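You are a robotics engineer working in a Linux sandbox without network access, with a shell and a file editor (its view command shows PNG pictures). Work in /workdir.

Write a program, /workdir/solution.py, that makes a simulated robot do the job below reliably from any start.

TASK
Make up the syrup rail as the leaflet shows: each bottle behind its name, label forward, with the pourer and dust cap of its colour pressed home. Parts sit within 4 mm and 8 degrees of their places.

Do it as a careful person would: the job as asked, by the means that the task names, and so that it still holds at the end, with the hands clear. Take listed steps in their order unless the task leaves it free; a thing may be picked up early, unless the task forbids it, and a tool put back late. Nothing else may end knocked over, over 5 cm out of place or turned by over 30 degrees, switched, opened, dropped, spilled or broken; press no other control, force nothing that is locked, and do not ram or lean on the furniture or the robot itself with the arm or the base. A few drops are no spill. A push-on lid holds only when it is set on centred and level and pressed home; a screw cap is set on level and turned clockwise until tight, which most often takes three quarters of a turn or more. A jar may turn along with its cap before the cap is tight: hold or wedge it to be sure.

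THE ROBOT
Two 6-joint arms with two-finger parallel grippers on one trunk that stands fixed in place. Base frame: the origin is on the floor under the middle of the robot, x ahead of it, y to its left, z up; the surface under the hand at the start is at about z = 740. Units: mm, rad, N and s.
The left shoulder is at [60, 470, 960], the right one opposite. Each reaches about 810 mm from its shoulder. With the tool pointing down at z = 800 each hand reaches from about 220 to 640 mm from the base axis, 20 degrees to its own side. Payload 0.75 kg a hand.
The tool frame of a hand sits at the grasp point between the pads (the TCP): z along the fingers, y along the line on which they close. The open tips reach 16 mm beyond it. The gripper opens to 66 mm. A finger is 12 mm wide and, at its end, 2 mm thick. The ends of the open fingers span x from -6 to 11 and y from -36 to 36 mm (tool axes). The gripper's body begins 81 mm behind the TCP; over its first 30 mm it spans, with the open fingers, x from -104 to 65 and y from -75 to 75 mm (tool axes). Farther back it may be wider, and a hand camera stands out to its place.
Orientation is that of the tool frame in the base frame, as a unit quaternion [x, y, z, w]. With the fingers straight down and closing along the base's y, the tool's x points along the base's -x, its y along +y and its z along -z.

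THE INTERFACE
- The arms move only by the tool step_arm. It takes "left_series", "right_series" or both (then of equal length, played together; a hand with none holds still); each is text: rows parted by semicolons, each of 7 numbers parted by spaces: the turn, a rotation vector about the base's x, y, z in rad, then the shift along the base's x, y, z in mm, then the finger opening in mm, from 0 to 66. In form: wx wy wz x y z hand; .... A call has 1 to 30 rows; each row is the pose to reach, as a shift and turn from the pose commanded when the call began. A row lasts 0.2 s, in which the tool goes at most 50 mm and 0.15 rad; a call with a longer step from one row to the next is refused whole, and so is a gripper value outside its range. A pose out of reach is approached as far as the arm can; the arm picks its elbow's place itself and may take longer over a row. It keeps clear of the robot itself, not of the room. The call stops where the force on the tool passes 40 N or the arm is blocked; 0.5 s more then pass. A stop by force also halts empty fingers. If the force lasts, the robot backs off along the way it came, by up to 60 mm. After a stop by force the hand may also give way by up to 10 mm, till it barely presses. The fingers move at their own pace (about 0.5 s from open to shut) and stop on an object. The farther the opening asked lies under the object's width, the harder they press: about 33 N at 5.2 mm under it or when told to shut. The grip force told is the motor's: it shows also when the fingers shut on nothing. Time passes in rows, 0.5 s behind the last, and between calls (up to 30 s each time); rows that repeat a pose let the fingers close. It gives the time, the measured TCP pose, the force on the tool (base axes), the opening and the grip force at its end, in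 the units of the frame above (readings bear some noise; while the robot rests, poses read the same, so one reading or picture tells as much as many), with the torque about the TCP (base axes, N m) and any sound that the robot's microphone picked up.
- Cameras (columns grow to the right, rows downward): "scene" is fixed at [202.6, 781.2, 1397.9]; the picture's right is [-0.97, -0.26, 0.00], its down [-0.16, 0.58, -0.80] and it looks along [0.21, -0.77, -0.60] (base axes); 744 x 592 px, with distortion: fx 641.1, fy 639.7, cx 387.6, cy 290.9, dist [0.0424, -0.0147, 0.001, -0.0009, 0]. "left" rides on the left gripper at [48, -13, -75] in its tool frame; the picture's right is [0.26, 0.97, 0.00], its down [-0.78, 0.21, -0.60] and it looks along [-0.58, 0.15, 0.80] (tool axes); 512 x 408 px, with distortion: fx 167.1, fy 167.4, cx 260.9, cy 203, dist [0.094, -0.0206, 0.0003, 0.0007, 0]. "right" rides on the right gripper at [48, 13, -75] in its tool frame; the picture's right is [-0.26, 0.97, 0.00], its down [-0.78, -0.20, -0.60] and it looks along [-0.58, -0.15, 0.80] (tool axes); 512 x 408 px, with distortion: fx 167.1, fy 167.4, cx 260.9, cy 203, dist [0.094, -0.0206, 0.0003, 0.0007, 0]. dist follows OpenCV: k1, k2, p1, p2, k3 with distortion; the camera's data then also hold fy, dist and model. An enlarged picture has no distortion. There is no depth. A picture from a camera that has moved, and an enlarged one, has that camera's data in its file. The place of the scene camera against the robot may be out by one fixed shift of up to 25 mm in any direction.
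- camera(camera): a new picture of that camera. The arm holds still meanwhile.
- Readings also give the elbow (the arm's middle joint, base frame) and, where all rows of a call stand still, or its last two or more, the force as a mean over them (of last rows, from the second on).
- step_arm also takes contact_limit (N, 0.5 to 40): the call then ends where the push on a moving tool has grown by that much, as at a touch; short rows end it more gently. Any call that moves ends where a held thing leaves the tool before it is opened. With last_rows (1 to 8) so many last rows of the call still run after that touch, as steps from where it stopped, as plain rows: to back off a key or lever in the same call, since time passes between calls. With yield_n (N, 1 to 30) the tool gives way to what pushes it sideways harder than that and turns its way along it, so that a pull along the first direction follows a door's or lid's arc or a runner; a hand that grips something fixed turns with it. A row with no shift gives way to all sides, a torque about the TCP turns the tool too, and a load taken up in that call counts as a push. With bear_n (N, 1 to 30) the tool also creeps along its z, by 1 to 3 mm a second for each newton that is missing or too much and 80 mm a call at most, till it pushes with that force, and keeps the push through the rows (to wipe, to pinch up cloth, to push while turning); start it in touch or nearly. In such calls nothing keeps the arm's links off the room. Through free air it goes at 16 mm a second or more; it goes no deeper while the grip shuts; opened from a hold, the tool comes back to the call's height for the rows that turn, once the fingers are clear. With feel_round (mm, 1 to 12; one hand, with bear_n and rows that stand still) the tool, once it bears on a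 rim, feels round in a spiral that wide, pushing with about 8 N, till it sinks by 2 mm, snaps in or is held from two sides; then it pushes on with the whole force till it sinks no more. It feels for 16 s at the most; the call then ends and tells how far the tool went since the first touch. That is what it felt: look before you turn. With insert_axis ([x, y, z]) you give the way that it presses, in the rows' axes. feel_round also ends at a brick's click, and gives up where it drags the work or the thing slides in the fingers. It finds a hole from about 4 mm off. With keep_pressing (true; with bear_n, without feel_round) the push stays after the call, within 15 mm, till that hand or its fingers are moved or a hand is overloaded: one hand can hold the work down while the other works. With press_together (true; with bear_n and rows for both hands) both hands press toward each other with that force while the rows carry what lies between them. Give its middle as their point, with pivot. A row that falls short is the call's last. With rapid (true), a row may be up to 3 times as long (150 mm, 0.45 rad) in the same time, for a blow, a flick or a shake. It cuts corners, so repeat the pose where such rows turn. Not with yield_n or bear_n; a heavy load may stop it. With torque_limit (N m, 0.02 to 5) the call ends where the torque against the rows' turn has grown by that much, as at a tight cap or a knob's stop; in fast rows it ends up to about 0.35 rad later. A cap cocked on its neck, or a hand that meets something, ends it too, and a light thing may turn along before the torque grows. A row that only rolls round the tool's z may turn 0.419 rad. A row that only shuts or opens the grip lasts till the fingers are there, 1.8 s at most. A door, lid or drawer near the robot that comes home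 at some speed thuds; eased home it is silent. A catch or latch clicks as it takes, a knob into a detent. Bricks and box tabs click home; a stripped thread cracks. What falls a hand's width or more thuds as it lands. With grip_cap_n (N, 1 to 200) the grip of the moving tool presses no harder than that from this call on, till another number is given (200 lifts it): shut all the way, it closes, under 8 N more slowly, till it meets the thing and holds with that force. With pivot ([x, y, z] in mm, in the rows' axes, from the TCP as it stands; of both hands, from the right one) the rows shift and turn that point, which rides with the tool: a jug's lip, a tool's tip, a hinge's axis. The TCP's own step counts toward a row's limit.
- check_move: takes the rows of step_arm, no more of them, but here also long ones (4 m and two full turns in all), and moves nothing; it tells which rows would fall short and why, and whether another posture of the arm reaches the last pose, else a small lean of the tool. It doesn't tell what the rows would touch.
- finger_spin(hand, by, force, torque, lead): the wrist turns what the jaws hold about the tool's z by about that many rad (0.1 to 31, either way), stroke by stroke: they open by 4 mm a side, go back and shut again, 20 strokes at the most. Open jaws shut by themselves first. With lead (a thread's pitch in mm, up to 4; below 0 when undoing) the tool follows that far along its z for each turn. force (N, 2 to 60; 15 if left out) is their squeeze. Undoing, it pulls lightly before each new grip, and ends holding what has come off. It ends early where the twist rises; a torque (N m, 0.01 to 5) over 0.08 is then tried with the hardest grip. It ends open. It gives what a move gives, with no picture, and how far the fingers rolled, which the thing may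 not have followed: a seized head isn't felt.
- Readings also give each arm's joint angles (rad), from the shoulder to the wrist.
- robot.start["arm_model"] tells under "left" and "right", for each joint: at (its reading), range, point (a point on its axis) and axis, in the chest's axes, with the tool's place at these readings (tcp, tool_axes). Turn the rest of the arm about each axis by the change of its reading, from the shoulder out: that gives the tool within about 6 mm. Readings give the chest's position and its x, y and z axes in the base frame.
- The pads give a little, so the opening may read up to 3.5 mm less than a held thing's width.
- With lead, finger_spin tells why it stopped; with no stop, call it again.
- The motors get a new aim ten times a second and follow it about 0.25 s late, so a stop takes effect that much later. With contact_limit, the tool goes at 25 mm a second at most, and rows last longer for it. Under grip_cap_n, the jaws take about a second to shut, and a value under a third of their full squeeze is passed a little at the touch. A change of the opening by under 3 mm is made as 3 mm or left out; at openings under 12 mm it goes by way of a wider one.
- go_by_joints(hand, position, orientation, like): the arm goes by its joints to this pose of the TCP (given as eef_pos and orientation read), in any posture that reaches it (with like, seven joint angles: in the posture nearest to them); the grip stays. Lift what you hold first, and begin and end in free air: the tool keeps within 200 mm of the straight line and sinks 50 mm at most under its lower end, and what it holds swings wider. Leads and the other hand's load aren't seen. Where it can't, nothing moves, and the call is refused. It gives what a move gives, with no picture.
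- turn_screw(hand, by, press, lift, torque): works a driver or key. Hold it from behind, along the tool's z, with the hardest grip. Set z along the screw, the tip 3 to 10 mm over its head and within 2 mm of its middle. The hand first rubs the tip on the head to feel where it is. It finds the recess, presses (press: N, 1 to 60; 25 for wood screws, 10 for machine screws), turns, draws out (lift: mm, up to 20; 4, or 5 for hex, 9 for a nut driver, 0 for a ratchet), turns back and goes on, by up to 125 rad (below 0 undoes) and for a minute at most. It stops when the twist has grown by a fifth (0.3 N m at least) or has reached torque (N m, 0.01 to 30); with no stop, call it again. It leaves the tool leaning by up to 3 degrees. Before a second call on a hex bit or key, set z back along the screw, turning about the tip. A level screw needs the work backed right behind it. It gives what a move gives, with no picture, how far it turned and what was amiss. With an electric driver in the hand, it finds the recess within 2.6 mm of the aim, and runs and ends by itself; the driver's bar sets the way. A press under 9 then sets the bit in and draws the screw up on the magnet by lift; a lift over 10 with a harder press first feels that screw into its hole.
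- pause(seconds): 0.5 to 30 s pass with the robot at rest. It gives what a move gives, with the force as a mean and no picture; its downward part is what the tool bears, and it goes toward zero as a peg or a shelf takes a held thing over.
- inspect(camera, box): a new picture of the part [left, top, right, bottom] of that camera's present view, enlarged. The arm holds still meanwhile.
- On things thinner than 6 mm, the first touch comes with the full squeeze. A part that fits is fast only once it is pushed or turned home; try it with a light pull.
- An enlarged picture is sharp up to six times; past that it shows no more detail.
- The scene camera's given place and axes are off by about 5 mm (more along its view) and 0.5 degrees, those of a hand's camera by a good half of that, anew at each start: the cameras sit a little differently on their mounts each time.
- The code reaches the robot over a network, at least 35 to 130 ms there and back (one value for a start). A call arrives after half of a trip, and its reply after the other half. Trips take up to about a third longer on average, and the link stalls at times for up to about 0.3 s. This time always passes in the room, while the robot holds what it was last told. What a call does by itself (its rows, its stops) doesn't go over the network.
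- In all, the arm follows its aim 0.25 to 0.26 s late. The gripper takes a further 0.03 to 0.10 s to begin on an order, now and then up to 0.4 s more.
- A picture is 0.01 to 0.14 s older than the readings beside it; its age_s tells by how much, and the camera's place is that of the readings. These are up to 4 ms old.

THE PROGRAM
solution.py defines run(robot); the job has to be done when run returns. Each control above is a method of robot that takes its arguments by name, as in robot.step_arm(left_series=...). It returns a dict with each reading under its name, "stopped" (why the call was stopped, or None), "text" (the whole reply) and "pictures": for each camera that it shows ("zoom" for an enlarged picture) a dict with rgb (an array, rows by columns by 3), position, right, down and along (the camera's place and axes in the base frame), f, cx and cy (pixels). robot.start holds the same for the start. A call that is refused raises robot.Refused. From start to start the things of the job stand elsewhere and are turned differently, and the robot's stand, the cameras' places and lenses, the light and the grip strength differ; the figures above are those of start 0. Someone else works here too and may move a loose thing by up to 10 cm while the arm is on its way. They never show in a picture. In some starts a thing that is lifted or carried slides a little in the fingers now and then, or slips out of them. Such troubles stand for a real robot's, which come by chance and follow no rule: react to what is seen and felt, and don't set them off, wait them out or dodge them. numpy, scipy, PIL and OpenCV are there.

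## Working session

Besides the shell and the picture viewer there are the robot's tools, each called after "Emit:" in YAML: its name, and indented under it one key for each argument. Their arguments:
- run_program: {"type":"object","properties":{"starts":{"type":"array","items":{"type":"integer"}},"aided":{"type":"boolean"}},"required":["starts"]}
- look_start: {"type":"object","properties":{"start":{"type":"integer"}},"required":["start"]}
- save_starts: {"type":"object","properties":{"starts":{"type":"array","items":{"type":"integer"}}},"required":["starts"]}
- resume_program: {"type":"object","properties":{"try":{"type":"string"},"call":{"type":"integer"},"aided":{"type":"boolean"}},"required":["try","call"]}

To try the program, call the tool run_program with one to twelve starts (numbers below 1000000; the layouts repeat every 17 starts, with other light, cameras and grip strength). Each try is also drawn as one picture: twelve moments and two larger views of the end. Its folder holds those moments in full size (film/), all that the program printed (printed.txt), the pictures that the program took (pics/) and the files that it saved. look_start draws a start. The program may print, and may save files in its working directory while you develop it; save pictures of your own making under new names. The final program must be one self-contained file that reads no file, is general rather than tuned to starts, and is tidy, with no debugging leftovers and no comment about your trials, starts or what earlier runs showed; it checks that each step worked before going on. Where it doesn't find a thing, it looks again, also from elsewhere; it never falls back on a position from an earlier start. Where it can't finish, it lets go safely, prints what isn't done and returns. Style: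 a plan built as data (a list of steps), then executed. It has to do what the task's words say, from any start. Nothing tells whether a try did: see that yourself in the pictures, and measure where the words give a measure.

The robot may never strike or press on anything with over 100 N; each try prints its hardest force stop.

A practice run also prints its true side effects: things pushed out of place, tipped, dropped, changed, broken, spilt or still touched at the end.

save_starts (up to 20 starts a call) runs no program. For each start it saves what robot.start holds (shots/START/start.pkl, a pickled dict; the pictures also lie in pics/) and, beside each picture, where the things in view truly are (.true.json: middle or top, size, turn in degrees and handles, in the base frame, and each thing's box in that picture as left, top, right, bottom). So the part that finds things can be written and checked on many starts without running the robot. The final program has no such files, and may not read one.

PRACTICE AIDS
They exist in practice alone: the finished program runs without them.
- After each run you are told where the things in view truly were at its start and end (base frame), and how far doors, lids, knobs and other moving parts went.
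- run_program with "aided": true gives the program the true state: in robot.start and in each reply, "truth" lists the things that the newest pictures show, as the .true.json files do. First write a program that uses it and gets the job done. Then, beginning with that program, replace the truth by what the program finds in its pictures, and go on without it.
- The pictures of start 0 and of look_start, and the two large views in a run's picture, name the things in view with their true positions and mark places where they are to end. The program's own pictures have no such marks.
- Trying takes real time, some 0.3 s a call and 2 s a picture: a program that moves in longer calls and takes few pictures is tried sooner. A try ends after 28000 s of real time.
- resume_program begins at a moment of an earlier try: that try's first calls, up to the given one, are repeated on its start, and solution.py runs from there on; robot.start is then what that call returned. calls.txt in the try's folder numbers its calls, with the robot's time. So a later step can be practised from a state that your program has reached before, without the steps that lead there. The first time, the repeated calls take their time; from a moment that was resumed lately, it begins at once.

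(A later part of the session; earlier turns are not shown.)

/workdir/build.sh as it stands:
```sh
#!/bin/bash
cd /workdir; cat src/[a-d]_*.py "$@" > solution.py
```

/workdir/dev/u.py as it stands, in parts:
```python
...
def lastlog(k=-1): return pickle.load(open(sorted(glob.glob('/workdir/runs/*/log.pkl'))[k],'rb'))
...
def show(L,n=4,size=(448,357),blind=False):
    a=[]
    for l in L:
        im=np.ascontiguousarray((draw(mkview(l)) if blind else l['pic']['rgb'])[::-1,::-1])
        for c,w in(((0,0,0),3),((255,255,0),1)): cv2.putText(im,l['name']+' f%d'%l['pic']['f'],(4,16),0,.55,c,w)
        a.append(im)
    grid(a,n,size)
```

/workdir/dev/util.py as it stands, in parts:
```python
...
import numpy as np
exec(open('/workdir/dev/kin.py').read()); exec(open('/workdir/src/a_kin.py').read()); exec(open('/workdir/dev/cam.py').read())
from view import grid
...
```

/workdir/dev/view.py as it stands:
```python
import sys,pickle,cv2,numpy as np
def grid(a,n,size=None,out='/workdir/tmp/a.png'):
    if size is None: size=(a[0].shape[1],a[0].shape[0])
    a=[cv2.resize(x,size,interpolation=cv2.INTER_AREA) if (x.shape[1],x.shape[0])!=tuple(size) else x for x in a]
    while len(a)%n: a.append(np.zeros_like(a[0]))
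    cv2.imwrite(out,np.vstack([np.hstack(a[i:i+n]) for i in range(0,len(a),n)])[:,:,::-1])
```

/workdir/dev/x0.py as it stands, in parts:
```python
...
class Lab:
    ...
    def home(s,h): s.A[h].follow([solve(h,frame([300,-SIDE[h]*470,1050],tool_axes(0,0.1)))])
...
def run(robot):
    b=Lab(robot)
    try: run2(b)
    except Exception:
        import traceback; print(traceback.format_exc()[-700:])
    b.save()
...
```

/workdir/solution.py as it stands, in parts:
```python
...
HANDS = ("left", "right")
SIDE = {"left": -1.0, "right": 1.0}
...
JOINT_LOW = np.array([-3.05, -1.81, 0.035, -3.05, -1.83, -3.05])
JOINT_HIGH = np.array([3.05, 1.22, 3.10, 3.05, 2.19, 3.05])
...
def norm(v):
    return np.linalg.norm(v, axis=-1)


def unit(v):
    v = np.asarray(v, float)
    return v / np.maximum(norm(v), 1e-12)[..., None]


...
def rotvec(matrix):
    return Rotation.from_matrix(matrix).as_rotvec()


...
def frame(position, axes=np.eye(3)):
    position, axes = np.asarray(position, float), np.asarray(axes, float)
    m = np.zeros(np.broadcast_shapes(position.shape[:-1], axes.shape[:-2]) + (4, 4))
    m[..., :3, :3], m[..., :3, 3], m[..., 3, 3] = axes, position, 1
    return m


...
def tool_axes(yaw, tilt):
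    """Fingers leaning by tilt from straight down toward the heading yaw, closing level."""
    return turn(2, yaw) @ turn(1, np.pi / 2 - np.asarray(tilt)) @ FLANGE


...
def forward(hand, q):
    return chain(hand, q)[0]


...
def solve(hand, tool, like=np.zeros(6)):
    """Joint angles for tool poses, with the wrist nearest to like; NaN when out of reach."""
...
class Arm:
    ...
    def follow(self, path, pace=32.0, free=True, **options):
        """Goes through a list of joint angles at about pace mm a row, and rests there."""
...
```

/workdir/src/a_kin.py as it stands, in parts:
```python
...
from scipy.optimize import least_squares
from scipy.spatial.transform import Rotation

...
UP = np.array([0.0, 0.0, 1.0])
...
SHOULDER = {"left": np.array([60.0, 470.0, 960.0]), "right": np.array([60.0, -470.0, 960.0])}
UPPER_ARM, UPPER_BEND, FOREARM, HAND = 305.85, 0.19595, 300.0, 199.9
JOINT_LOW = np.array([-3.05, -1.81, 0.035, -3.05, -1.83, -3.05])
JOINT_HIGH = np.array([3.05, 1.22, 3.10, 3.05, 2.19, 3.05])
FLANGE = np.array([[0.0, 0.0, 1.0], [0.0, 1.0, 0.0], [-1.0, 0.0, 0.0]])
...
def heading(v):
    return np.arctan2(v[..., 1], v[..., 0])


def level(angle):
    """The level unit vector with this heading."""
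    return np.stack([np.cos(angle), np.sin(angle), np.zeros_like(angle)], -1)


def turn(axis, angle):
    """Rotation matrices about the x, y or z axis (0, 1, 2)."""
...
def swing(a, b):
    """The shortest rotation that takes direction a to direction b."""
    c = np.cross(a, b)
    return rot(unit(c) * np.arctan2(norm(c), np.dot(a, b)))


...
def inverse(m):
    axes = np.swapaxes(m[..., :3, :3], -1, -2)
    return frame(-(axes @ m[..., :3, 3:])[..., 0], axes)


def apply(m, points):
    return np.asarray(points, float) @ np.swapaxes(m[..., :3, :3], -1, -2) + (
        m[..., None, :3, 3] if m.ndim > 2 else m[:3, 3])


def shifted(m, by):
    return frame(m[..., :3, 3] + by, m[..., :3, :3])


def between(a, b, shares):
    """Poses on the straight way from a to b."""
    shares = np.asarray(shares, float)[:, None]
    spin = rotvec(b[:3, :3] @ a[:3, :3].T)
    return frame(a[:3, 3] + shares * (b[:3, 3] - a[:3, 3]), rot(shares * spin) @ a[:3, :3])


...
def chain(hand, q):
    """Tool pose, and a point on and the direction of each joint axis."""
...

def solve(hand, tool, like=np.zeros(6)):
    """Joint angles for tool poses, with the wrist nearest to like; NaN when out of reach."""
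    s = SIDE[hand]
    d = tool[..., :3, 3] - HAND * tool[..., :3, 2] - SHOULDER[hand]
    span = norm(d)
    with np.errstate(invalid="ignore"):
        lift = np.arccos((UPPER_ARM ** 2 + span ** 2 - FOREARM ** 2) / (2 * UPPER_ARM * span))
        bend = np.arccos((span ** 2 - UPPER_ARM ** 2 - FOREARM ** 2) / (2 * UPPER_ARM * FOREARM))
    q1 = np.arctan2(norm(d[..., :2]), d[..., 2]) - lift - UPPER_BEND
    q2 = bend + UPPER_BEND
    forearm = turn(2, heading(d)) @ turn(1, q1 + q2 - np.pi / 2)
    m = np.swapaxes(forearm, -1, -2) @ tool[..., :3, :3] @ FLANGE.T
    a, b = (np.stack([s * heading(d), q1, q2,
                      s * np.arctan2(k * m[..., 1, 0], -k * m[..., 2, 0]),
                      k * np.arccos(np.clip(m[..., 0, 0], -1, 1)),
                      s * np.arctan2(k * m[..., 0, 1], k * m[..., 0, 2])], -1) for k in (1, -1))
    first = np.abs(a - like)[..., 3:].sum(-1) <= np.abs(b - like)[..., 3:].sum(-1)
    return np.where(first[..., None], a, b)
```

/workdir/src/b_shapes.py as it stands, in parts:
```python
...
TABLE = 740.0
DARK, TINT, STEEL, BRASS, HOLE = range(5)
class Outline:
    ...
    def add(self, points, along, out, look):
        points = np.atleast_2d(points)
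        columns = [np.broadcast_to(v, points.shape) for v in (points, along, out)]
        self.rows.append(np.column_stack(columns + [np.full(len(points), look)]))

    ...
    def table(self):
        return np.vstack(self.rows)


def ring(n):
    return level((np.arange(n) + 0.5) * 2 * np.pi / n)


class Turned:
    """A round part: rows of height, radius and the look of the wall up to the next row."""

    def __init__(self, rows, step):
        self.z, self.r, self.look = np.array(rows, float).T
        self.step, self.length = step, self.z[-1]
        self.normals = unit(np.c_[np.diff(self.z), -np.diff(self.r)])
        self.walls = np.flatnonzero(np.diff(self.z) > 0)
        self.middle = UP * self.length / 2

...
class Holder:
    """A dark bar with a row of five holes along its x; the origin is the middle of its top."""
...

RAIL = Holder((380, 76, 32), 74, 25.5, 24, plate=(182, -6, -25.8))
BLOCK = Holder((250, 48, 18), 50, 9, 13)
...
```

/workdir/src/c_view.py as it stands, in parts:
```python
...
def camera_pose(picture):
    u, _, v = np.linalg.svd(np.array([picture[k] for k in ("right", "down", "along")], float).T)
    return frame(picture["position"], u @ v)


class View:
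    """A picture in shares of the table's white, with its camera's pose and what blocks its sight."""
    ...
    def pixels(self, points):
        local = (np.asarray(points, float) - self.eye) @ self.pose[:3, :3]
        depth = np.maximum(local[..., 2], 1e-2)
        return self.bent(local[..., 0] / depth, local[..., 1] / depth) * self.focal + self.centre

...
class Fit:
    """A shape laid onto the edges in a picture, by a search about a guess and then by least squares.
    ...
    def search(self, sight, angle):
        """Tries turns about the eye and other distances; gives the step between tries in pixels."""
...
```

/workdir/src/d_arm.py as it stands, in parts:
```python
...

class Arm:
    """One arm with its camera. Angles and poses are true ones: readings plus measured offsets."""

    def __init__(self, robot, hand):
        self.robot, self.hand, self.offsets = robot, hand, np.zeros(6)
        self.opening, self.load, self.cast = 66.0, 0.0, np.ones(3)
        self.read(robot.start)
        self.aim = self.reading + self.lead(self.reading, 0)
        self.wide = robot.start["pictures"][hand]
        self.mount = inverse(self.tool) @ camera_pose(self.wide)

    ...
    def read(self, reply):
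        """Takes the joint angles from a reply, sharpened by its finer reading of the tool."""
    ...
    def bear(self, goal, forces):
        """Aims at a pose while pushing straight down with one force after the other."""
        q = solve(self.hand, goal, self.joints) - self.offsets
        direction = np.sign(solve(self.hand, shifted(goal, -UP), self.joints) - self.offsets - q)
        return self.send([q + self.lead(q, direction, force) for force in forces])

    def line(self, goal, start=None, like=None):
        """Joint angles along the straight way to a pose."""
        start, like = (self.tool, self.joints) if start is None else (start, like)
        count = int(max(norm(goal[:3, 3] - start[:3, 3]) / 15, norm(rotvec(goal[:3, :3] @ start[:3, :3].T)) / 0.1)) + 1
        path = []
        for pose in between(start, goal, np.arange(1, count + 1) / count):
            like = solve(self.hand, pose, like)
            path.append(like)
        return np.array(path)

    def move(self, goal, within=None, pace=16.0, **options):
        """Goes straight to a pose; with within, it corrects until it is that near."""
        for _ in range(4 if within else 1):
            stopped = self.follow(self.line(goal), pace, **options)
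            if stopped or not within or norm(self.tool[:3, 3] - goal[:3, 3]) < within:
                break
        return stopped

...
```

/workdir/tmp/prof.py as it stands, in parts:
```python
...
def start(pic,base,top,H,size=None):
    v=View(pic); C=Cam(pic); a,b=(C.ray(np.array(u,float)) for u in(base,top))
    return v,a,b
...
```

Emit:
run_program:
  starts: [0]
  aided: true

```text
start 0: the program ran to its end; ended at 166 s after 115 calls; force stops 0; side effects: none; picture: runs/015_start0/film.png
truly, at the start (base frame, mm): bottle rail middle [503.0, 85.0, 756.0], turned -95.0 degrees; mint bottle middle [489.0, -303.0, 810.0], turned 22.0 degrees; honey bottle middle [581.0, 352.0, 810.0], turned -153.0 degrees; berry bottle middle [626.0, -229.0, 810.0], turned -98.0 degrees; violet bottle middle [474.0, 462.0, 810.0], turned -86.0 degrees; orgeat bottle middle [454.0, 326.0, 810.0], turned 103.0 degrees; green pourer middle [340.0, -170.0, 779.0], turned -91.0 degrees; green dust cap middle [366.0, 260.0, 756.0], turned -95.0 degrees; yellow pourer middle [343.0, -20.0, 779.0], turned -91.0 degrees; yellow dust cap middle [325.0, 330.0, 756.0], turned -94.0 degrees; red pourer middle [339.0, -220.0, 779.0], turned -91.0 degrees; red dust cap middle [390.0, 52.0, 748.0], turned 13.0 degrees; purple pourer middle [342.0, -70.0, 779.0], turned -91.0 degrees; purple dust cap middle [383.0, 298.0, 756.0], turned -94.0 degrees; blue pourer middle [341.0, -120.0, 779.0], turned -91.0 degrees; blue dust cap middle [344.0, 200.0, 756.0], turned -88.0 degrees
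truly, at the end (base frame, mm): bottle rail middle [503.0, 85.0, 756.0], turned -95.0 degrees; mint bottle middle [489.0, -303.0, 810.0], turned 22.0 degrees; honey bottle middle [509.0, 158.0, 820.0], turned -176.0 degrees; berry bottle middle [626.0, -229.0, 810.0], turned -98.0 degrees; violet bottle middle [474.0, 462.0, 810.0], turned -86.0 degrees; orgeat bottle middle [454.0, 326.0, 810.0], turned 103.0 degrees; green pourer middle [340.0, -169.0, 779.0], turned -91.0 degrees; green dust cap middle [366.0, 260.0, 756.0], turned -95.0 degrees; yellow pourer middle [509.0, 158.0, 904.0], turned -78.0 degrees; yellow dust cap middle [509.0, 158.0, 927.0], turned -87.0 degrees; red pourer middle [339.0, -219.0, 779.0], turned -91.0 degrees; red dust cap middle [390.0, 52.0, 748.0], turned 13.0 degrees; purple pourer middle [342.0, -69.0, 779.0], turned -91.0 degrees; purple dust cap middle [383.0, 298.0, 756.0], turned -94.0 degrees; blue pourer middle [341.0, -119.0, 779.0], turned -91.0 degrees; blue dust cap middle [344.0, 200.0, 756.0], turned -88.0 degrees
 27.0, 68.0], 'yaw': -91.0, 'tilt': 0, 'foot_top_z': [745.0, 813.0]}, {'name': 'yellow dust cap', 'centre': [325.0, 330.0, 756.0], 'size': [18.0, 18.0, 32.0], 'yaw': -94.0, 'tilt': 0, 'foot_top_z': [740.0, 772.0]}, {'name': 'red pourer', 'centre': [339.0, -220.0, 779.0], 'size': [27.0, 27.0, 68.0], 'yaw': -91.0, 'tilt': 0, 'foot_top_z': [745.0, 813.0]}, {'name': 'red dust cap', 'centre': [390.0, 52.0, 748.0], 'size': [18.0, 18.0, 32.0], 'yaw': 13.0, 'tilt': 93, 'foot_top_z': [738.0, 758.0]}, {'name': 'purple pourer', 'centre': [342.0, -70.0, 779.0], 'size': [27.0, 27.0, 68.0], 'yaw': -91.0, 'tilt': 0, 'foot_top_z': [745.0, 813.0]}, {'name': 'purple dust cap', 'centre': [383.0, 298.0, 756.0], 'size': [18.0,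 18.0, 32.0], 'yaw': -94.0, 'tilt': 0, 'foot_top_z': [740.0, 772.0]}, {'name': 'blue pourer', 'centre': [341.0, -120.0, 779.0], 'size': [27.0, 27.0, 68.0], 'yaw': -91.0, 'tilt': 0, 'foot_top_z': [745.0, 813.0]}, {'name': 'blue dust cap', 'centre': [344.0, 200.0, 756.0], 'size': [18.0, 18.0, 32.0], 'yaw': -88.0, 'tilt': 0, 'foot_top_z': [740.0, 772.0]}], 'pictures': {}}
honey bottle 0.92 [ 0.25  4.1  -0.12] miss [-0.55  0.24 -1.14] jump [-0.11  0.1  -0.05] 25.0
held 0.9 [-0.64  0.06 -1.63] axis [-0.65  0.21]
seat [ 0.81 -1.23  0.95]
   truth honey bottle [510.0, 158.0, 820.0] yaw -174.0 tilt 0 [750.0, 890.0]
yellow pourer 0.7 [2.25 1.39 3.09] miss [-0.08 -0.62  0.31] jump [0.1  0.07 0.08] 25.3
held 0.84 [ 0.8  -0.24  0.05] axis [-1.28  0.68]
held 0.77 [ 0.75 -0.24  0.07] axis [ 0.13 -0.23]
target 0.93 0.59 [ 0.97 -0.19  0.28]
target 0.94 0.56 [-0.15 -0.22  0.05]
down [ 0.57 -0.12 -4.91] [-0.5  1.6 -1. ]
4 [ -1.29   1.11 -12.58] [-0.3  0.9  2.5]  
10 [ -1.56   0.38 -18.13] [ 0.5  0.2 10.1]  
20 [ -1.58   0.07 -19.67] [ 3.4 -3.5 25. ]  
   truth yellow pourer [509.0, 158.0, 904.0] yaw -78.0 tilt 0 [870.0, 938.0]
yellow dust cap 1.0 [ 0.74  2.24 -0.29] miss [-0.31  0.21  0.16] jump [ 0.86 -0.48  0.13] 13.8
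held 1.0 [-0.54  0.09  0.19] axis [ 0.58 -0.55]
held 0.89 [-0.72  0.14  0.39] axis [0.13 0.19]
target 0.88 0.85 [-0.03  0.33  0.59]
target 0.93 0.74 [-0.13  0.03 -0.04]
down [-0.1   0.3  -8.08] [-7.4  4.7 -4.2]
3 [  0.13  -0.19 -10.09] [ 17.7 -11.7   4.6]  
6 [ -2.01   1.29 -17.45] [-3.9  1.7 -5.5]  
9 [ -0.25   0.52 -27.94] [11.  -7.2 12.3]  
12 [  0.88  -0.09 -29.23] [ 9.5 -6.8 22.1]  
15 [  1.02  -0.16 -29.28] [ 15.4 -11.1  27.3]  
20 [  0.62   0.14 -29.32] [-3.9  2.4 22.9]  
   truth yellow dust cap [509.0, 158.0, 927.0] yaw -87.0 tilt 0 [911.0, 943.0]
```

```bash
cd /workdir; head -c 2200 runs/015_start0/printed.txt | cut -c1-420; cat > tmp/t.py <<'E'
exec(open('dev/u.py').read())
L=[l for l in lastlog() if l['name']!='cal']
show(L[-8:])
E
python3 tmp/t.py
```

```text
rail [2.89 2.95 0.  ] res [3.82 1.19 1.93 2.38 4.18 2.36]
left [-0.01 -0.07  0.31 -1.07 -0.24 -2.16 -0.21 -0.07  0.02]
[0.77, -0.07, 2.79, 1.27, 0.4, -0.75] left hand would fall short: row 7 (row 7: the arm would meet the robot's body; short by 47.0 mm and 0.087 rad; no clear posture reaches the last pose from here)
[0.77, 0.1, 2.6, 0, 0.4, 0] left hand would fall short: row 6 (row 6: the arm would meet the robot's body; short by 5.0 mm and 0.017 rad; no clear posture reaches the last pose from here; it does with the tool turned by [-0.192, 0.175, -0.017] rad about the base axes)
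[0.77, 0.1, 2.9, 0, 0.4, 0] left hand would fall short: row 5, 6 (row 5: the arm would meet the robot's body; short by 48.0 mm and 0.105 rad; no clear posture reaches the last pose from here)
[0.77, 0.3, 1.7, 2.6, 0.9, -2.6] every row is in reach
[1.5, 0.3, 1.9, 0, 1.6, 0] every row is in reach
{'stopped': None, 'every row is in reach': '', 'truth': [{'name': 'bottle rail', 'centre': [503.0, 85.0, 756.0], 'size': [380.0, 76.0, 32.0], 'yaw': -95.0, 'tilt': 0, 'foot_top_z': [740.0, 772.0]}, {'name': 'mint bottle', 'centre': [489.0, -303.0, 810.0], 'size': [50.0, 50.0, 140.0], 'yaw': 22.0, 'tilt': 0, 'foot_top_z': [740.0, 880.0]}, {'name': 'honey bottle', 'centre': [581.0, 352.0, 810.0], 'size': [50.0, 50.0, 1
```

View /workdir/tmp/a.png

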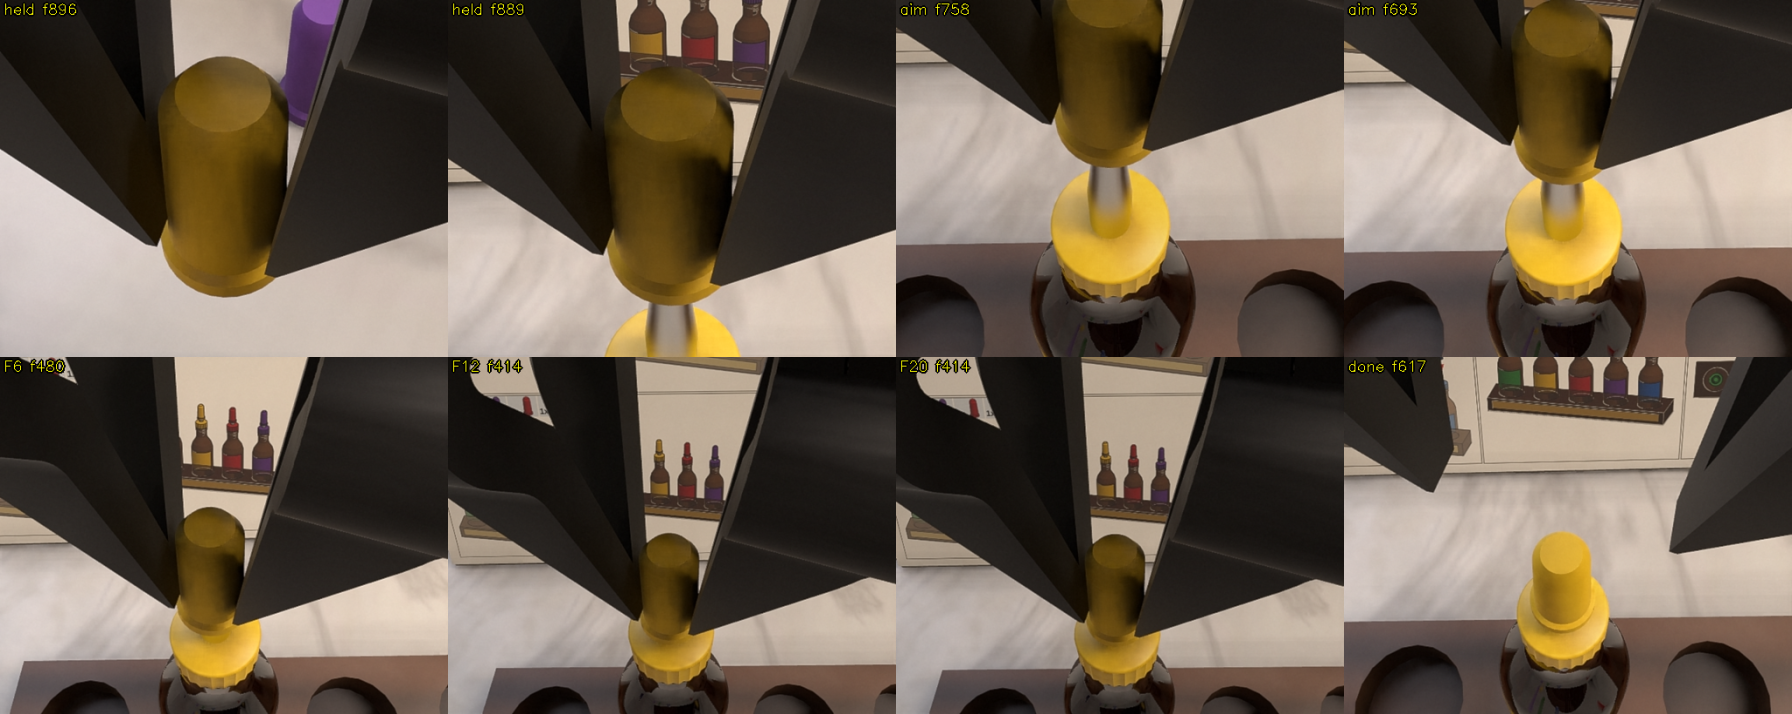

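```bash
cd /workdir; cat > dev/x4.py <<'E'
import re
def run2(b):
    for h in HANDS: b.home(h)
    rng=np.random.default_rng(0); D=[]
    for h in HANDS:
      a=b.A[h]; a.follow([solve(h,frame([430,-SIDE[h]*300,1050],tool_axes(0,0.1)))]); k=0
      while k<(260 if h=='left' else 80):
        p=np.array([rng.uniform(150,380),-SIDE[h]*rng.uniform(-200,560),rng.uniform(750,1050)]); T=frame(p,tool_axes(rng.uniform(-3.14,3.14),rng.uniform(-1,1.5)*rng.choice([0,1,1])))
        q=solve(h,T,np.array([0,0,0,0,100,0]))
        if np.isnan(q).any() or (q<JOINT_LOW+.1).any() or (q>JOINT_HIGH-.1).any() or q[4]<.3: continue
        k+=1; R=a.aim+np.linspace(0,1,31)[1:,None]*(q-a.aim); o=forward(h,a.aim); T=forward(h,R)
        rv=rotvec(T[:,:3,:3]@o[:3,:3].T)
        for i in range(1,30):
            if norm(rv[i]-rv[i-1])>3: rv[i]-=2*np.pi*unit(rv[i])
        rows=np.c_[rv,T[:,:3,3]-o[:3,3],[40]*len(R)]
        try: t=b.robot.check_move(**{h+'_series':';'.join(' '.join(f'{v:.5f}' for v in x) for x in rows)})['text']
        except b.robot.Refused as e: t='REF '+str(e)
        D.append((h,R,t))
      b.home(h)
    pickle.dump(D,open('body.pkl','wb')); print(a.reply['text'][:900]); print([k for k in a.reply])
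E
./build.sh dev/x0.py dev/x4.py; sed -i 's/except Exception:/except Exception:/' solution.py
```

```text
(no output)
```

Emit:
run_program:
  starts: [0]
  aided: true

```text
start 0: the program ran to its end; ended at 38 s after 346 calls; force stops 0; side effects: none; picture: runs/016_start0/film.png
truly, at the start (base frame, mm): bottle rail middle [503.0, 85.0, 756.0], turned -95.0 degrees; mint bottle middle [489.0, -303.0, 810.0], turned 22.0 degrees; honey bottle middle [581.0, 352.0, 810.0], turned -153.0 degrees; berry bottle middle [626.0, -229.0, 810.0], turned -98.0 degrees; violet bottle middle [474.0, 462.0, 810.0], turned -86.0 degrees; orgeat bottle middle [454.0, 326.0, 810.0], turned 103.0 degrees; green pourer middle [340.0, -170.0, 779.0], turned -91.0 degrees; green dust cap middle [366.0, 260.0, 756.0], turned -95.0 degrees; yellow pourer middle [343.0, -20.0, 779.0], turned -91.0 degrees; yellow dust cap middle [325.0, 330.0, 756.0], turned -94.0 degrees; red pourer middle [339.0, -220.0, 779.0], turned -91.0 degrees; red dust cap middle [390.0, 52.0, 748.0], turned 13.0 degrees; purple pourer middle [342.0, -70.0, 779.0], turned -91.0 degrees; purple dust cap middle [383.0, 298.0, 756.0], turned -94.0 degrees; blue pourer middle [341.0, -120.0, 779.0], turned -91.0 degrees; blue dust cap middle [344.0, 200.0, 756.0], turned -88.0 degrees
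truly, at the end (base frame, mm): bottle rail middle [503.0, 85.0, 756.0], turned -95.0 degrees; mint bottle middle [489.0, -303.0, 810.0], turned 22.0 degrees; honey bottle middle [581.0, 352.0, 810.0], turned -153.0 degrees; berry bottle middle [626.0, -229.0, 810.0], turned -98.0 degrees; violet bottle middle [474.0, 462.0, 810.0], turned -86.0 degrees; orgeat bottle middle [454.0, 326.0, 810.0], turned 103.0 degrees; green pourer middle [340.0, -170.0, 779.0], turned -91.0 degrees; green dust cap middle [366.0, 260.0, 756.0], turned -95.0 degrees; yellow pourer middle [343.0, -20.0, 779.0], turned -91.0 degrees; yellow dust cap middle [325.0, 330.0, 756.0], turned -94.0 degrees; red pourer middle [339.0, -220.0, 779.0], turned -91.0 degrees; red dust cap middle [390.0, 52.0, 748.0], turned 13.0 degrees; purple pourer middle [342.0, -70.0, 779.0], turned -91.0 degrees; purple dust cap middle [383.0, 298.0, 756.0], turned -94.0 degrees; blue pourer middle [341.0, -120.0, 779.0], turned -91.0 degrees; blue dust cap middle [344.0, 200.0, 756.0], turned -88.0 degrees
time: 37.9
left_eef_pos: [300.5, 469.4, 1050.0]
left_orientation: [0.002, 0.999, 0.001, 0.051]
left_force: [-0.4, 0.7, -1.5]
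left_ft_torque: [-0.06, -0.12, -0.05]
left_finger_gap: 65.9
left_gripper_force: 0.1
left_joint angles: [0.003, -0.459, 0.0, 2.053, -0.002, 1.449, -0.002]
left_elbow: [-20.0, 470.0, 1255.2]
right_eef_pos: [300.9, -469.9, 1048.9]
right_orientation: [0.003, 0.999, -0.001, 0.051]
right_force: [1.3, 1.2, -1.4]
right_ft_torque: [-0.08, -0.2, -0.01]
right_finger_gap: 65.9
right_gripper_force: 0.0
right_joint angles: [0.003, -0.457, 0.0, 2.054, -0.003, 1.443, 0.009]
right_elbow: [-19.0, -469.9, 1254.9]
right joints allow a turn about the tool's z of: [2.967, -2.967]
chest position: [-0.1, -0.1, 959.9]
chest axes: [[1.0, 0.0, 0.0], [0.0, 1.0, 0.0], [0.0, 0.0, 1.0]]
['stopped', 'text', 'time', 'left_eef_pos', 'left_orientation', 'left_force', 'left_ft_torque', 'left_finger_gap', 'left_gripper_force', 'left_joint angles', 'left_elbow', 'right_eef_pos', 'right_orientation', 'right_force', 'right_ft_torque', 'right_finger_gap', 'right_gripper_force', 'right_joint angles', 'right_elbow', "right joints allow a turn about the tool's z of", 'chest position', 'chest axes', 'truth', 'pictures']
```

```bash
cd /workdir; cat > tmp/t.py <<'E'
exec(open('dev/u.py').read())
import re,collections
from util import scatter
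D=pickle.load(open('runs/016_start0/body.pkl','rb'))
C=collections.Counter(); ok=[];bad=[]
for h,R,t in D:
    m=re.search(r'\(row (\d+): ([^;]*);',t)
    C[m.group(2) if m else t[:60]]+=1
    k=int(m.group(1))-1 if m else 30
    if t.startswith('REF'): continue
    ok+=[(h,q) for q in R[:k]]
    if m and 'body' in m.group(2): bad.append((h,R[k],R[k-1]))
print(C)
pickle.dump((ok,bad),open('tmp/body.pkl','wb'))
PT=np.array([[0,0,10],[0,35,10],[0,-35,10],[0,76,-90],[0,-76,-90],[50,-14,-89],[-110,0,-115],[0,0,-200],[0,0,-150]],float)
for h,q,q0 in bad[:70]:
    P=apply(forward(h,q),PT); i=P[:,0].argmin(); print(h[0],q,'pt',i,P[i].astype(int),'tcp',P[0].astype(int),'wrist',P[7].astype(int))
E
python3 tmp/t.py
```

```text
Counter({'every row is in reach': 298, "the arm would meet the robot's body": 42})
l [-0.24 -0.41  2.7  -0.01  0.83 -1.44] pt 4 [146 481 948] tcp [219 509 850] wrist [ 215  507 1060]
l [ 1.3   1.06  0.69  0.    1.39 -2.29] pt 6 [116 -47 914] tcp [215 -94 789] wrist [216 -95 999]
l [ 1.05  0.09  2.25 -0.01  0.78  2.39] pt 3 [138 223 933] tcp [213 204 835] wrist [ 210  207 1045]
l [-0.09  0.25  2.67  0.4   0.44  0.36] pt 3 [183 518 837] tcp [223 449 740] wrist [258 487 943]
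l [ 1.63  0.52  1.97 -0.94  1.38  2.41] pt 7 [ 37  88 949] tcp [208 152 845] wrist [ 37  88 949]
l [ 1.39  0.54  1.82 -0.69  0.87  1.84] pt 7 [135  59 974] tcp [236  69 790] wrist [135  59 974]
l [ 1.37  0.82  1.   -0.    1.32  2.47] pt 3 [102 -35 937] tcp [170 -70 837] wrist [ 169  -70 1047]
l [ 0.03 -0.8   2.73 -0.34  1.21  1.62] pt 3 [  93  508 1001] tcp [171 532 905] wrist [ 166  466 1105]
l [1.07 0.92 1.15 0.3  1.89 0.36] pt 2 [175  72 816] tcp [197  99 816] wrist [319  -1 953]
l [ 1.24  0.72  1.48 -0.79  0.68 -1.45] pt 6 [171  -2 837] tcp [329 -33 797] wrist [216   9 968]
l [-0.25 -0.03  2.72 -0.    0.45  1.33] pt 3 [161 514 882] tcp [238 514 782] wrist [236 514 992]
l [-0.41 -0.63  2.7   0.31  1.24  1.  ] pt 3 [106 490 990] tcp [181 455 896] wrist [ 183  523 1094]
l [ 1.    0.09  2.35 -0.01  0.68 -1.33] pt 6 [134 154 939] tcp [212 231 814] wrist [ 209  234 1024]
l [-0.41 -0.4   2.7  -0.    0.84  1.56] pt 3 [138 505 949] tcp [209 534 849] wrist [ 208  534 1059]
l [ 1.19  0.35  2.17 -0.44  1.28  2.76] pt 3 [130 251 897] tcp [222 294 823] wrist [183 159 978]
l [-0.38  0.17  2.39  0.1   1.32  0.08] pt 1 [173 531 840] tcp [191 500 840] wrist [314 572 995]
l [ 1.25  0.69  1.35 -0.01  1.09 -0.65] pt 4 [149  14 906] tcp [222 -11 807] wrist [ 220   -8 1017]
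l [ 0.71  0.25  2.53  0.    0.36 -1.56] pt 6 [168 230 869] tcp [239 314 744] wrist [239 314 954]
l [ 0.07 -0.7   2.71 -0.    1.14  2.93] pt 6 [  77  491 1016] tcp [183 461 891] wrist [ 183  461 1101]
l [ 1.25  0.83  1.19 -0.    1.11  2.32] pt 3 [161   1 879] tcp [228 -36 780] wrist [226 -34 990]
l [0.82 0.07 2.43 0.05 0.82 0.16] pt 5 [173 307 914] tcp [207 300 808] wrist [ 237  278 1015]
l [ 1.32  0.67  1.33 -0.    1.13 -2.24] pt 6 [ 85  24 945] tcp [185 -21 821] wrist [ 184  -20 1031]
l [0.08 0.7  2.48 1.29 1.27 2.67] pt 2 [186 280 778] tcp [215 264 792] wrist [286 452 851]
l [ 0.73 -0.34  2.71 -0.    0.76  1.79] pt 3 [117 396 936] tcp [184 358 836] wrist [ 182  359 1046]
l [ 0.89  0.49  1.95  1.02  1.2  -2.33] pt 2 [137 118 844] tcp [155  88 842] wrist [304 170 967]
l [-0.21  0.49  2.35 -0.24  1.19 -0.06] pt 2 [172 507 777] tcp [174 542 778] wrist [337 530 910]
l [ 1.19  0.5   1.7  -0.01  0.92 -0.51] pt 4 [149  71 904] tcp [225  60 805] wrist [ 223   63 1015]
l [ 1.43  0.66  1.49 -0.5   1.3  -0.89] pt 6 [ 86 -35 868] tcp [216  55 819] wrist [126  -7 998]
l [ 0.22 -0.23  2.75 -0.    0.62  2.21] pt 3 [150 403 911] tcp [220 434 812] wrist [ 219  434 1022]
l [-1.14 -0.45  2.78  0.47  0.86 -1.71] pt 5 [103 579 928] tcp [183 568 851] wrist [ 118  597 1048]
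l [ 1.18  0.99  1.32 -0.33  2.02  2.65] pt 3 [171 107 851] tcp [237 201 802] wrist [253   4 871]
l [ 0.79  0.33  2.22 -0.13  1.33  0.02] pt 2 [178 338 817] tcp [205 361 820] wrist [286 243 974]
l [ 1.14  0.21  2.13  0.    0.81 -2.74] pt 6 [118 237 948] tcp [199 163 823] wrist [ 199  163 1033]
l [0.95 0.14 2.29 0.36 0.66 1.56] pt 3 [159 255 913] tcp [206 187 818] wrist [ 232  229 1022]
r [ 0.82  0.14  2.53 -0.    0.46  0.41] pt 5 [ 184 -328  870] tcp [ 225 -294  772] wrist [ 223 -296  982]
r [ 1.4   0.85  1.06 -0.24  0.91 -2.41] pt 6 [100  22 896] tcp [203 130 821] wrist [ 153   69 1016]
r [ 1.42  0.69  1.65 -0.89  1.36  2.05] pt 7 [125 -23 942] tcp [ 275 -104  820] wrist [125 -23 942]
r [ 1.16  0.38  1.87 -0.    0.89  2.14] pt 4 [ 156 -144  917] tcp [ 219 -102  818] wrist [ 219 -102 1028]
r [ 0.02  0.13  2.47 -0.01  1.24  0.02] pt 1 [ 177 -435  830] tcp [ 177 -470  831] wrist [ 312 -464  991]
r [-0.35 -0.27  2.77 -0.03  0.61  0.72] pt 4 [ 142 -564  913] tcp [ 210 -529  813] wrist [ 206 -524 1023]
r [ 1.37  0.54  1.5  -0.    1.1   2.83] pt 4 [ 78 -15 938] tcp [154  -6 838] wrist [ 154   -6 1048]
r [-0.63  0.05  2.54  0.28  0.94 -2.53] pt 3 [ 155 -573  909] tcp [ 214 -523  810] wrist [ 247 -605 1001]
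```

```bash
cd /workdir; python3 - <<'E'
s=open('src/a_kin.py').read()
a=s.index('def solve(')
s=s[:a]+'''def solve(hand, tool):
    """Joint angles for tool poses, with the elbow up and the wrist bent forward; NaN out of reach."""
    s = SIDE[hand]
    d = tool[..., :3, 3] - HAND * tool[..., :3, 2] - SHOULDER[hand]
    span = norm(d)
    with np.errstate(invalid="ignore"):
        lift = np.arccos((UPPER_ARM ** 2 + span ** 2 - FOREARM ** 2) / (2 * UPPER_ARM * span))
        bend = np.arccos((span ** 2 - UPPER_ARM ** 2 - FOREARM ** 2) / (2 * UPPER_ARM * FOREARM))
    q1 = np.arctan2(norm(d[..., :2]), d[..., 2]) - lift - UPPER_BEND
    q2 = bend + UPPER_BEND
    forearm = turn(2, heading(d)) @ turn(1, q1 + q2 - np.pi / 2)
    m = np.swapaxes(forearm, -1, -2) @ tool[..., :3, :3] @ FLANGE.T
    return np.stack([s * heading(d), q1, q2, s * np.arctan2(m[..., 1, 0], -m[..., 2, 0]),
                     np.arccos(np.clip(m[..., 0, 0], -1, 1)), s * np.arctan2(m[..., 0, 1], m[..., 0, 2])], -1)


def usable(q, spare=0.0):
    """Whether postures keep off the joints' ends, a stretched elbow and a straight wrist."""
    return ((q > JOINT_LOW + spare) & (q < JOINT_HIGH - spare)).all(-1)
'''
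s=s.replace('''JOINT_LOW = np.array([-3.05, -1.81, 0.035, -3.05, -1.83, -3.05])
JOINT_HIGH = np.array([3.05, 1.22, 3.10, 3.05, 2.19, 3.05])''','''JOINT_LOW = np.array([-1.5, -1.2, 0.4, -2.92, 0.17, -2.92])
JOINT_HIGH = np.array([1.7, 1.16, 2.7, 2.92, 2.1, 2.92])''')
open('src/a_kin.py','w').write(s)

s=open('src/b_shapes.py').read()
s=s.replace('''    def __init__(self, rows, step):
        self.z, self.r, self.look = np.array(rows, float).T
        self.step, self.length = step, self.z[-1]''','''    def __init__(self, rows, step, rods):
        self.z, self.r, self.look = np.array(rows, float).T
        self.step, self.length, self.rods = step, self.z[-1], rods''')
a=s.index('RAIL = Holder')
s=s[:a]+'''class Leaflet:
    """A leaning board; the origin is the middle of its foot, and z runs up its face."""

    size = np.array([420.0, 6.0, 324.0])
    middle = np.array([0.0, 3.0, 162.0])
    lean = frame(0 * UP, turn(0, -0.63))
    hulls = Holder.hulls


RAIL = Holder((380, 76, 32), 74, 25.5, 22, plate=(182, -6, -25.8))
BLOCK = Holder((250, 48, 18), 50, 9, 13)
LEAFLET = Leaflet()
BOTTLE = Turned([(0, 0, DARK), (0, 22.8, DARK), (3, 25, DARK), (90, 25, DARK), (101, 21.9, DARK),
                 (110, 15.9, DARK), (117, 12, DARK), (133.5, 12, DARK), (133.5, 13.2, DARK),
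                 (140, 13.2, DARK), (140, 0, DARK)], 2.0, [(0, 104, 25), (104, 140, 13.5)])
POURER = Turned([(0, 0, DARK), (0, 6.2, DARK), (4, 8.3, DARK), (21, 8.3, TINT), (21, 13.4, TINT),
                 (32, 13.4, TINT), (36, 5, STEEL), (36, 4.45, STEEL), (49.5, 4.45, STEEL),
                 (68, 3, STEEL), (68, 0, STEEL)], 0.8, [(0, 20, 9), (20, 34, 13.5), (34, 68, 4.5)])
CAP = Turned([(0, 0, TINT), (0, 9, TINT), (3, 9, TINT), (3.8, 7.8, TINT), (29, 7, TINT),
              (32, 5.07, TINT), (32, 0, TINT)], 0.8, [(0, 32, 8.5)])
'''
open('src/b_shapes.py','w').write(s)

s=open('src/d_arm.py').read()
a=s.index("    def line("); b=s.index("    def move(")
s=s[:a]+s[b:]
s=s.replace("self.follow(self.line(goal), pace, **options)","self.follow(straight(self.hand, self.tool, goal), pace, **options)")
s=s.replace("solve(self.hand, goal, self.joints)","solve(self.hand, goal)").replace("solve(self.hand, shifted(goal, -UP), self.joints)","solve(self.hand, shifted(goal, -UP))")
s=s.replace('''

class Arm:''','''

class Trouble(Exception):
    """A step that did not go as it should."""


def straight(hand, start, goal):
    """Joint angles along the straight way between two tool poses."""
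    count = int(max(norm(goal[:3, 3] - start[:3, 3]) / 15, norm(rotvec(goal[:3, :3] @ start[:3, :3].T)) / 0.1)) + 1
    path = solve(hand, between(start, goal, np.arange(count + 1) / count))
    if not usable(path[1:], -0.06).all() or np.abs(np.diff(path, axis=0)).max() > 1:
        raise Trouble("the straight way is out of reach")
    return path[1:]


class Arm:''',1)
open('src/d_arm.py','w').write(s)
E
cat > src/e_plan.py <<'E'

# ---------------------------------------------------------------- planning

FINGER_BALLS = [(x, y, z, r) for xs, y, z, r in (((-1, 6), 1, 14.5, 1.5), ((-3, 6), 3, 6, 3), ((-5.5, 6.5), 6, -4, 5),
                                                ((-8, 7), 11, -18, 8), ((-12, 10), 15, -35, 11),
                                                ((-17, 14), 18, -55, 13)) for x in xs]
BODY_BALLS = [(x, y, -88, 23) for x in (-20, 10) for y in (-58, -29, 0, 29, 58)] + [
    (35, 0, -108, 22), (-12, 0, -125, 42), (-55, 0, -120, 28), (-92, 0, -117, 36), (0, 0, -165, 42), (0, 0, -200, 42)]


def hand_balls(hand, opening):
    """Balls that fill the hand, as rows of x, y, z and radius in the tool's frame."""
    finger = np.array(FINGER_BALLS) + [0, opening / 2, 0, 0]
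    return np.vstack([finger, finger * [1, -1, 1, 1], BODY_BALLS, (50, 14 * SIDE[hand], -89, 20)])


def part_balls(shape, pose):
    balls = []
    for low, high, radius in shape.rods:
        size = min(radius, (high - low) / 2, 10)
        heights = np.linspace(low + size, high - size, int((high - low) / 22) + 2)
        for centre in ring(8 if radius > size else 1) * (radius - size):
            balls += [np.r_[apply(pose, centre + UP * z), size + 1] for z in heights]
    return np.array(balls)


class Space:
    """What one arm has to keep clear of: the table, the robot's body, boxes and round parts."""

    def __init__(self, hand, boxes, parts):
        self.hand = hand
        self.boxes = [(inverse(pose @ frame(shape.middle)), shape.size / 2) for shape, pose in boxes]
        self.boxes.append((frame([330, 0, -460]), np.array([500, 900, 480])))
        rods = [np.r_[apply(pose, UP * (low + high) / 2), pose[:3, 2], radius, (high - low) / 2]
                for shape, pose in parts for low, high, radius in shape.rods]
        rods += [np.r_[SHOULDER[h], UP, 100, 70] for h in HANDS]
        rods.append(np.r_[150, 560 * SIDE[hand], 1250, UP, 230, 230])
        self.rods = np.array(rods)

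    def distance(self, points):
        """From points to the nearest thing other than the table."""
        flat = points.reshape(-1, 3)
        middle = (flat.min(0) + flat.max(0)) / 2
        rods = self.rods[(np.abs(self.rods[:, :3] - middle) - (flat.max(0) - middle)).max(1)
                         < norm(self.rods[:, 6:]) + 90]
        along = flat @ rods[:, 3:6].T - (rods[:, :3] * rods[:, 3:6]).sum(1)
        square = (flat ** 2).sum(1)[:, None] - 2 * flat @ rods[:, :3].T + (rods[:, :3] ** 2).sum(1)
        out, beyond = np.sqrt(np.maximum(square - along ** 2, 0)) - rods[:, 6], np.abs(along) - rods[:, 7]
        nearest = np.where((out > 0) & (beyond > 0), np.hypot(out, beyond), np.maximum(out, beyond)).min(1, initial=90)
        for pose, half in self.boxes:
            beyond = np.abs(apply(pose, flat)) - half
            nearest = np.minimum(nearest, norm(np.maximum(beyond, 0)) + np.minimum(beyond.max(1), 0))
        return nearest.reshape(points.shape[:-1])

    def room(self, q, balls):
        """The least clearance in each posture; the fingertips may come close to the table."""
        tool, points, _ = chain(self.hand, q)
        elbow, wrist = points[:, 2:3], points[:, 3:4]
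        centres = np.concatenate([apply(tool, balls[:, :3]), wrist + (elbow - wrist) * np.c_[[0.2, 0.4, 0.6]]], 1)
        radii = np.r_[balls[:, 3], [42] * 3]
        above = centres[..., 2] - TABLE + np.where(radii < 4, 6, 0)
        return (np.minimum(self.distance(centres), above) - radii).min(1)

    def route(self, start, goal, balls, upright=None):
        """A short list of postures from start to goal; upright is a tool direction to keep up."""
        hand = self.hand
        ends = forward(hand, np.array([start, goal]))
        poses = forward(hand, start + np.c_[[0, 0.2, 0.4, 0.6, 0.8, 1]] * (goal - start))
        if upright is not None:
            for pose in poses:
                pose[:3, :3] = swing(pose[:3, :3] @ upright, UP) @ pose[:3, :3]
        inward = -level(heading(poses[:, :3, 3] - SHOULDER[hand]))
        ahead = np.array([-1.0, 0, 0])
        nodes = solve(hand, np.vstack([shifted(poses, UP * up + away) for up in (0, 35, 80, 130, 190)
                                       for away in (0, inward * 60, inward * 140, inward * -70, ahead * 90)]))
        nodes = nodes[usable(nodes)]
        end_room = self.room(np.array([start, goal]), balls)
        for margin in (20, 9):
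            def clear(q):
                tools = forward(hand, q)
                needed = end_room - 1.5 + 0.15 * norm(tools[:, None, :3, 3] - ends[:, :3, 3])
                fine = self.room(q, balls) > np.minimum(needed.min(1), margin)
                return fine if upright is None else fine & (tools[:, 2, :3] @ upright > np.cos(0.2))

            path = shortest(hand, np.vstack([start, goal, nodes[clear(nodes)]]), clear)
            if path is not None:
                return path
        raise Trouble("no clear way was found")


def shortest(hand, nodes, clear):
    """The cheapest way from the first node to the second, checking only the edges that it needs."""
    places = forward(hand, nodes)[:, :3, 3]
    lengths = norm(places[:, None] - places) + 90 * np.abs(nodes[:, None] - nodes).max(2)
    costs, checked = lengths + 40, set()
    for _ in range(2500):
        total, before = dijkstra(costs, indices=1, return_predecessors=True)
        if total[0] > 1e5:
            break
        path = [0]
        while path[-1] != 1:
            path.append(before[path[-1]])
        for i, j in zip(path, path[1:]):
            if (i, j) not in checked:
                shares = np.linspace(0, 1, int(lengths[i, j] / 14) + 3)[1:-1, None]
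                if not clear(nodes[i] + shares * (nodes[j] - nodes[i])).all():
                    costs[i, j] = costs[j, i] = 1e6
                    break
                checked.add((i, j))
        else:
            return nodes[path[1:]]
    return None
E
sed -i 's/^from scipy.spatial.transform import Rotation/from scipy.sparse.csgraph import dijkstra\nfrom scipy.spatial.transform import Rotation/' src/a_kin.py
cat > tmp/t.py <<'E'
exec(open('dev/u.py').read())
ok,bad=pickle.load(open('tmp/body.pkl','rb'))
for name,L in(('ok',ok),('bad',bad)):
    r=np.concatenate([Space(h,[],[]).room(np.array([x[1] for x in L if x[0]==h]),hand_balls(h,40)) for h in HANDS]); print(name,np.sort(r)[-12:] if name=='bad' else np.percentile(r,[0,.3,1,3,10]))
a=[]
for s in range(17):
    P=pickle.load(open(f'shots/{s}/start.pkl','rb'))['pictures']; r=pickle.load(open('tmp/all.pkl','rb'))[s]['bottle rail']; W=frame(np.r_[r['centre'][:2],772],turn(2,np.radians(r['yaw'])))
    v=View(P['scene'],camera_pose(P['scene']),215); f=Fit(v,RAIL,W,(25,.02),search=30)
    X,Z=np.meshgrid(np.arange(-190,190,.7),np.arange(0,-32,-.7)); uv=np.float32(v.pixels(apply(f.pose,np.stack([X,X*0-38.3,Z],-1)))); a.append(cv2.remap(P['scene']['rgb'],uv[...,0],uv[...,1],cv2.INTER_CUBIC))
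grid(a,2)
E
python3 tmp/t.py
```

```text
ok [-86.61 -39.42 -23.65   2.92  46.32]
bad [-18.21 -17.14 -16.35 -13.39  -6.57  -5.01  -2.65  -1.78  -0.76   0.44   3.02   6.69]
```

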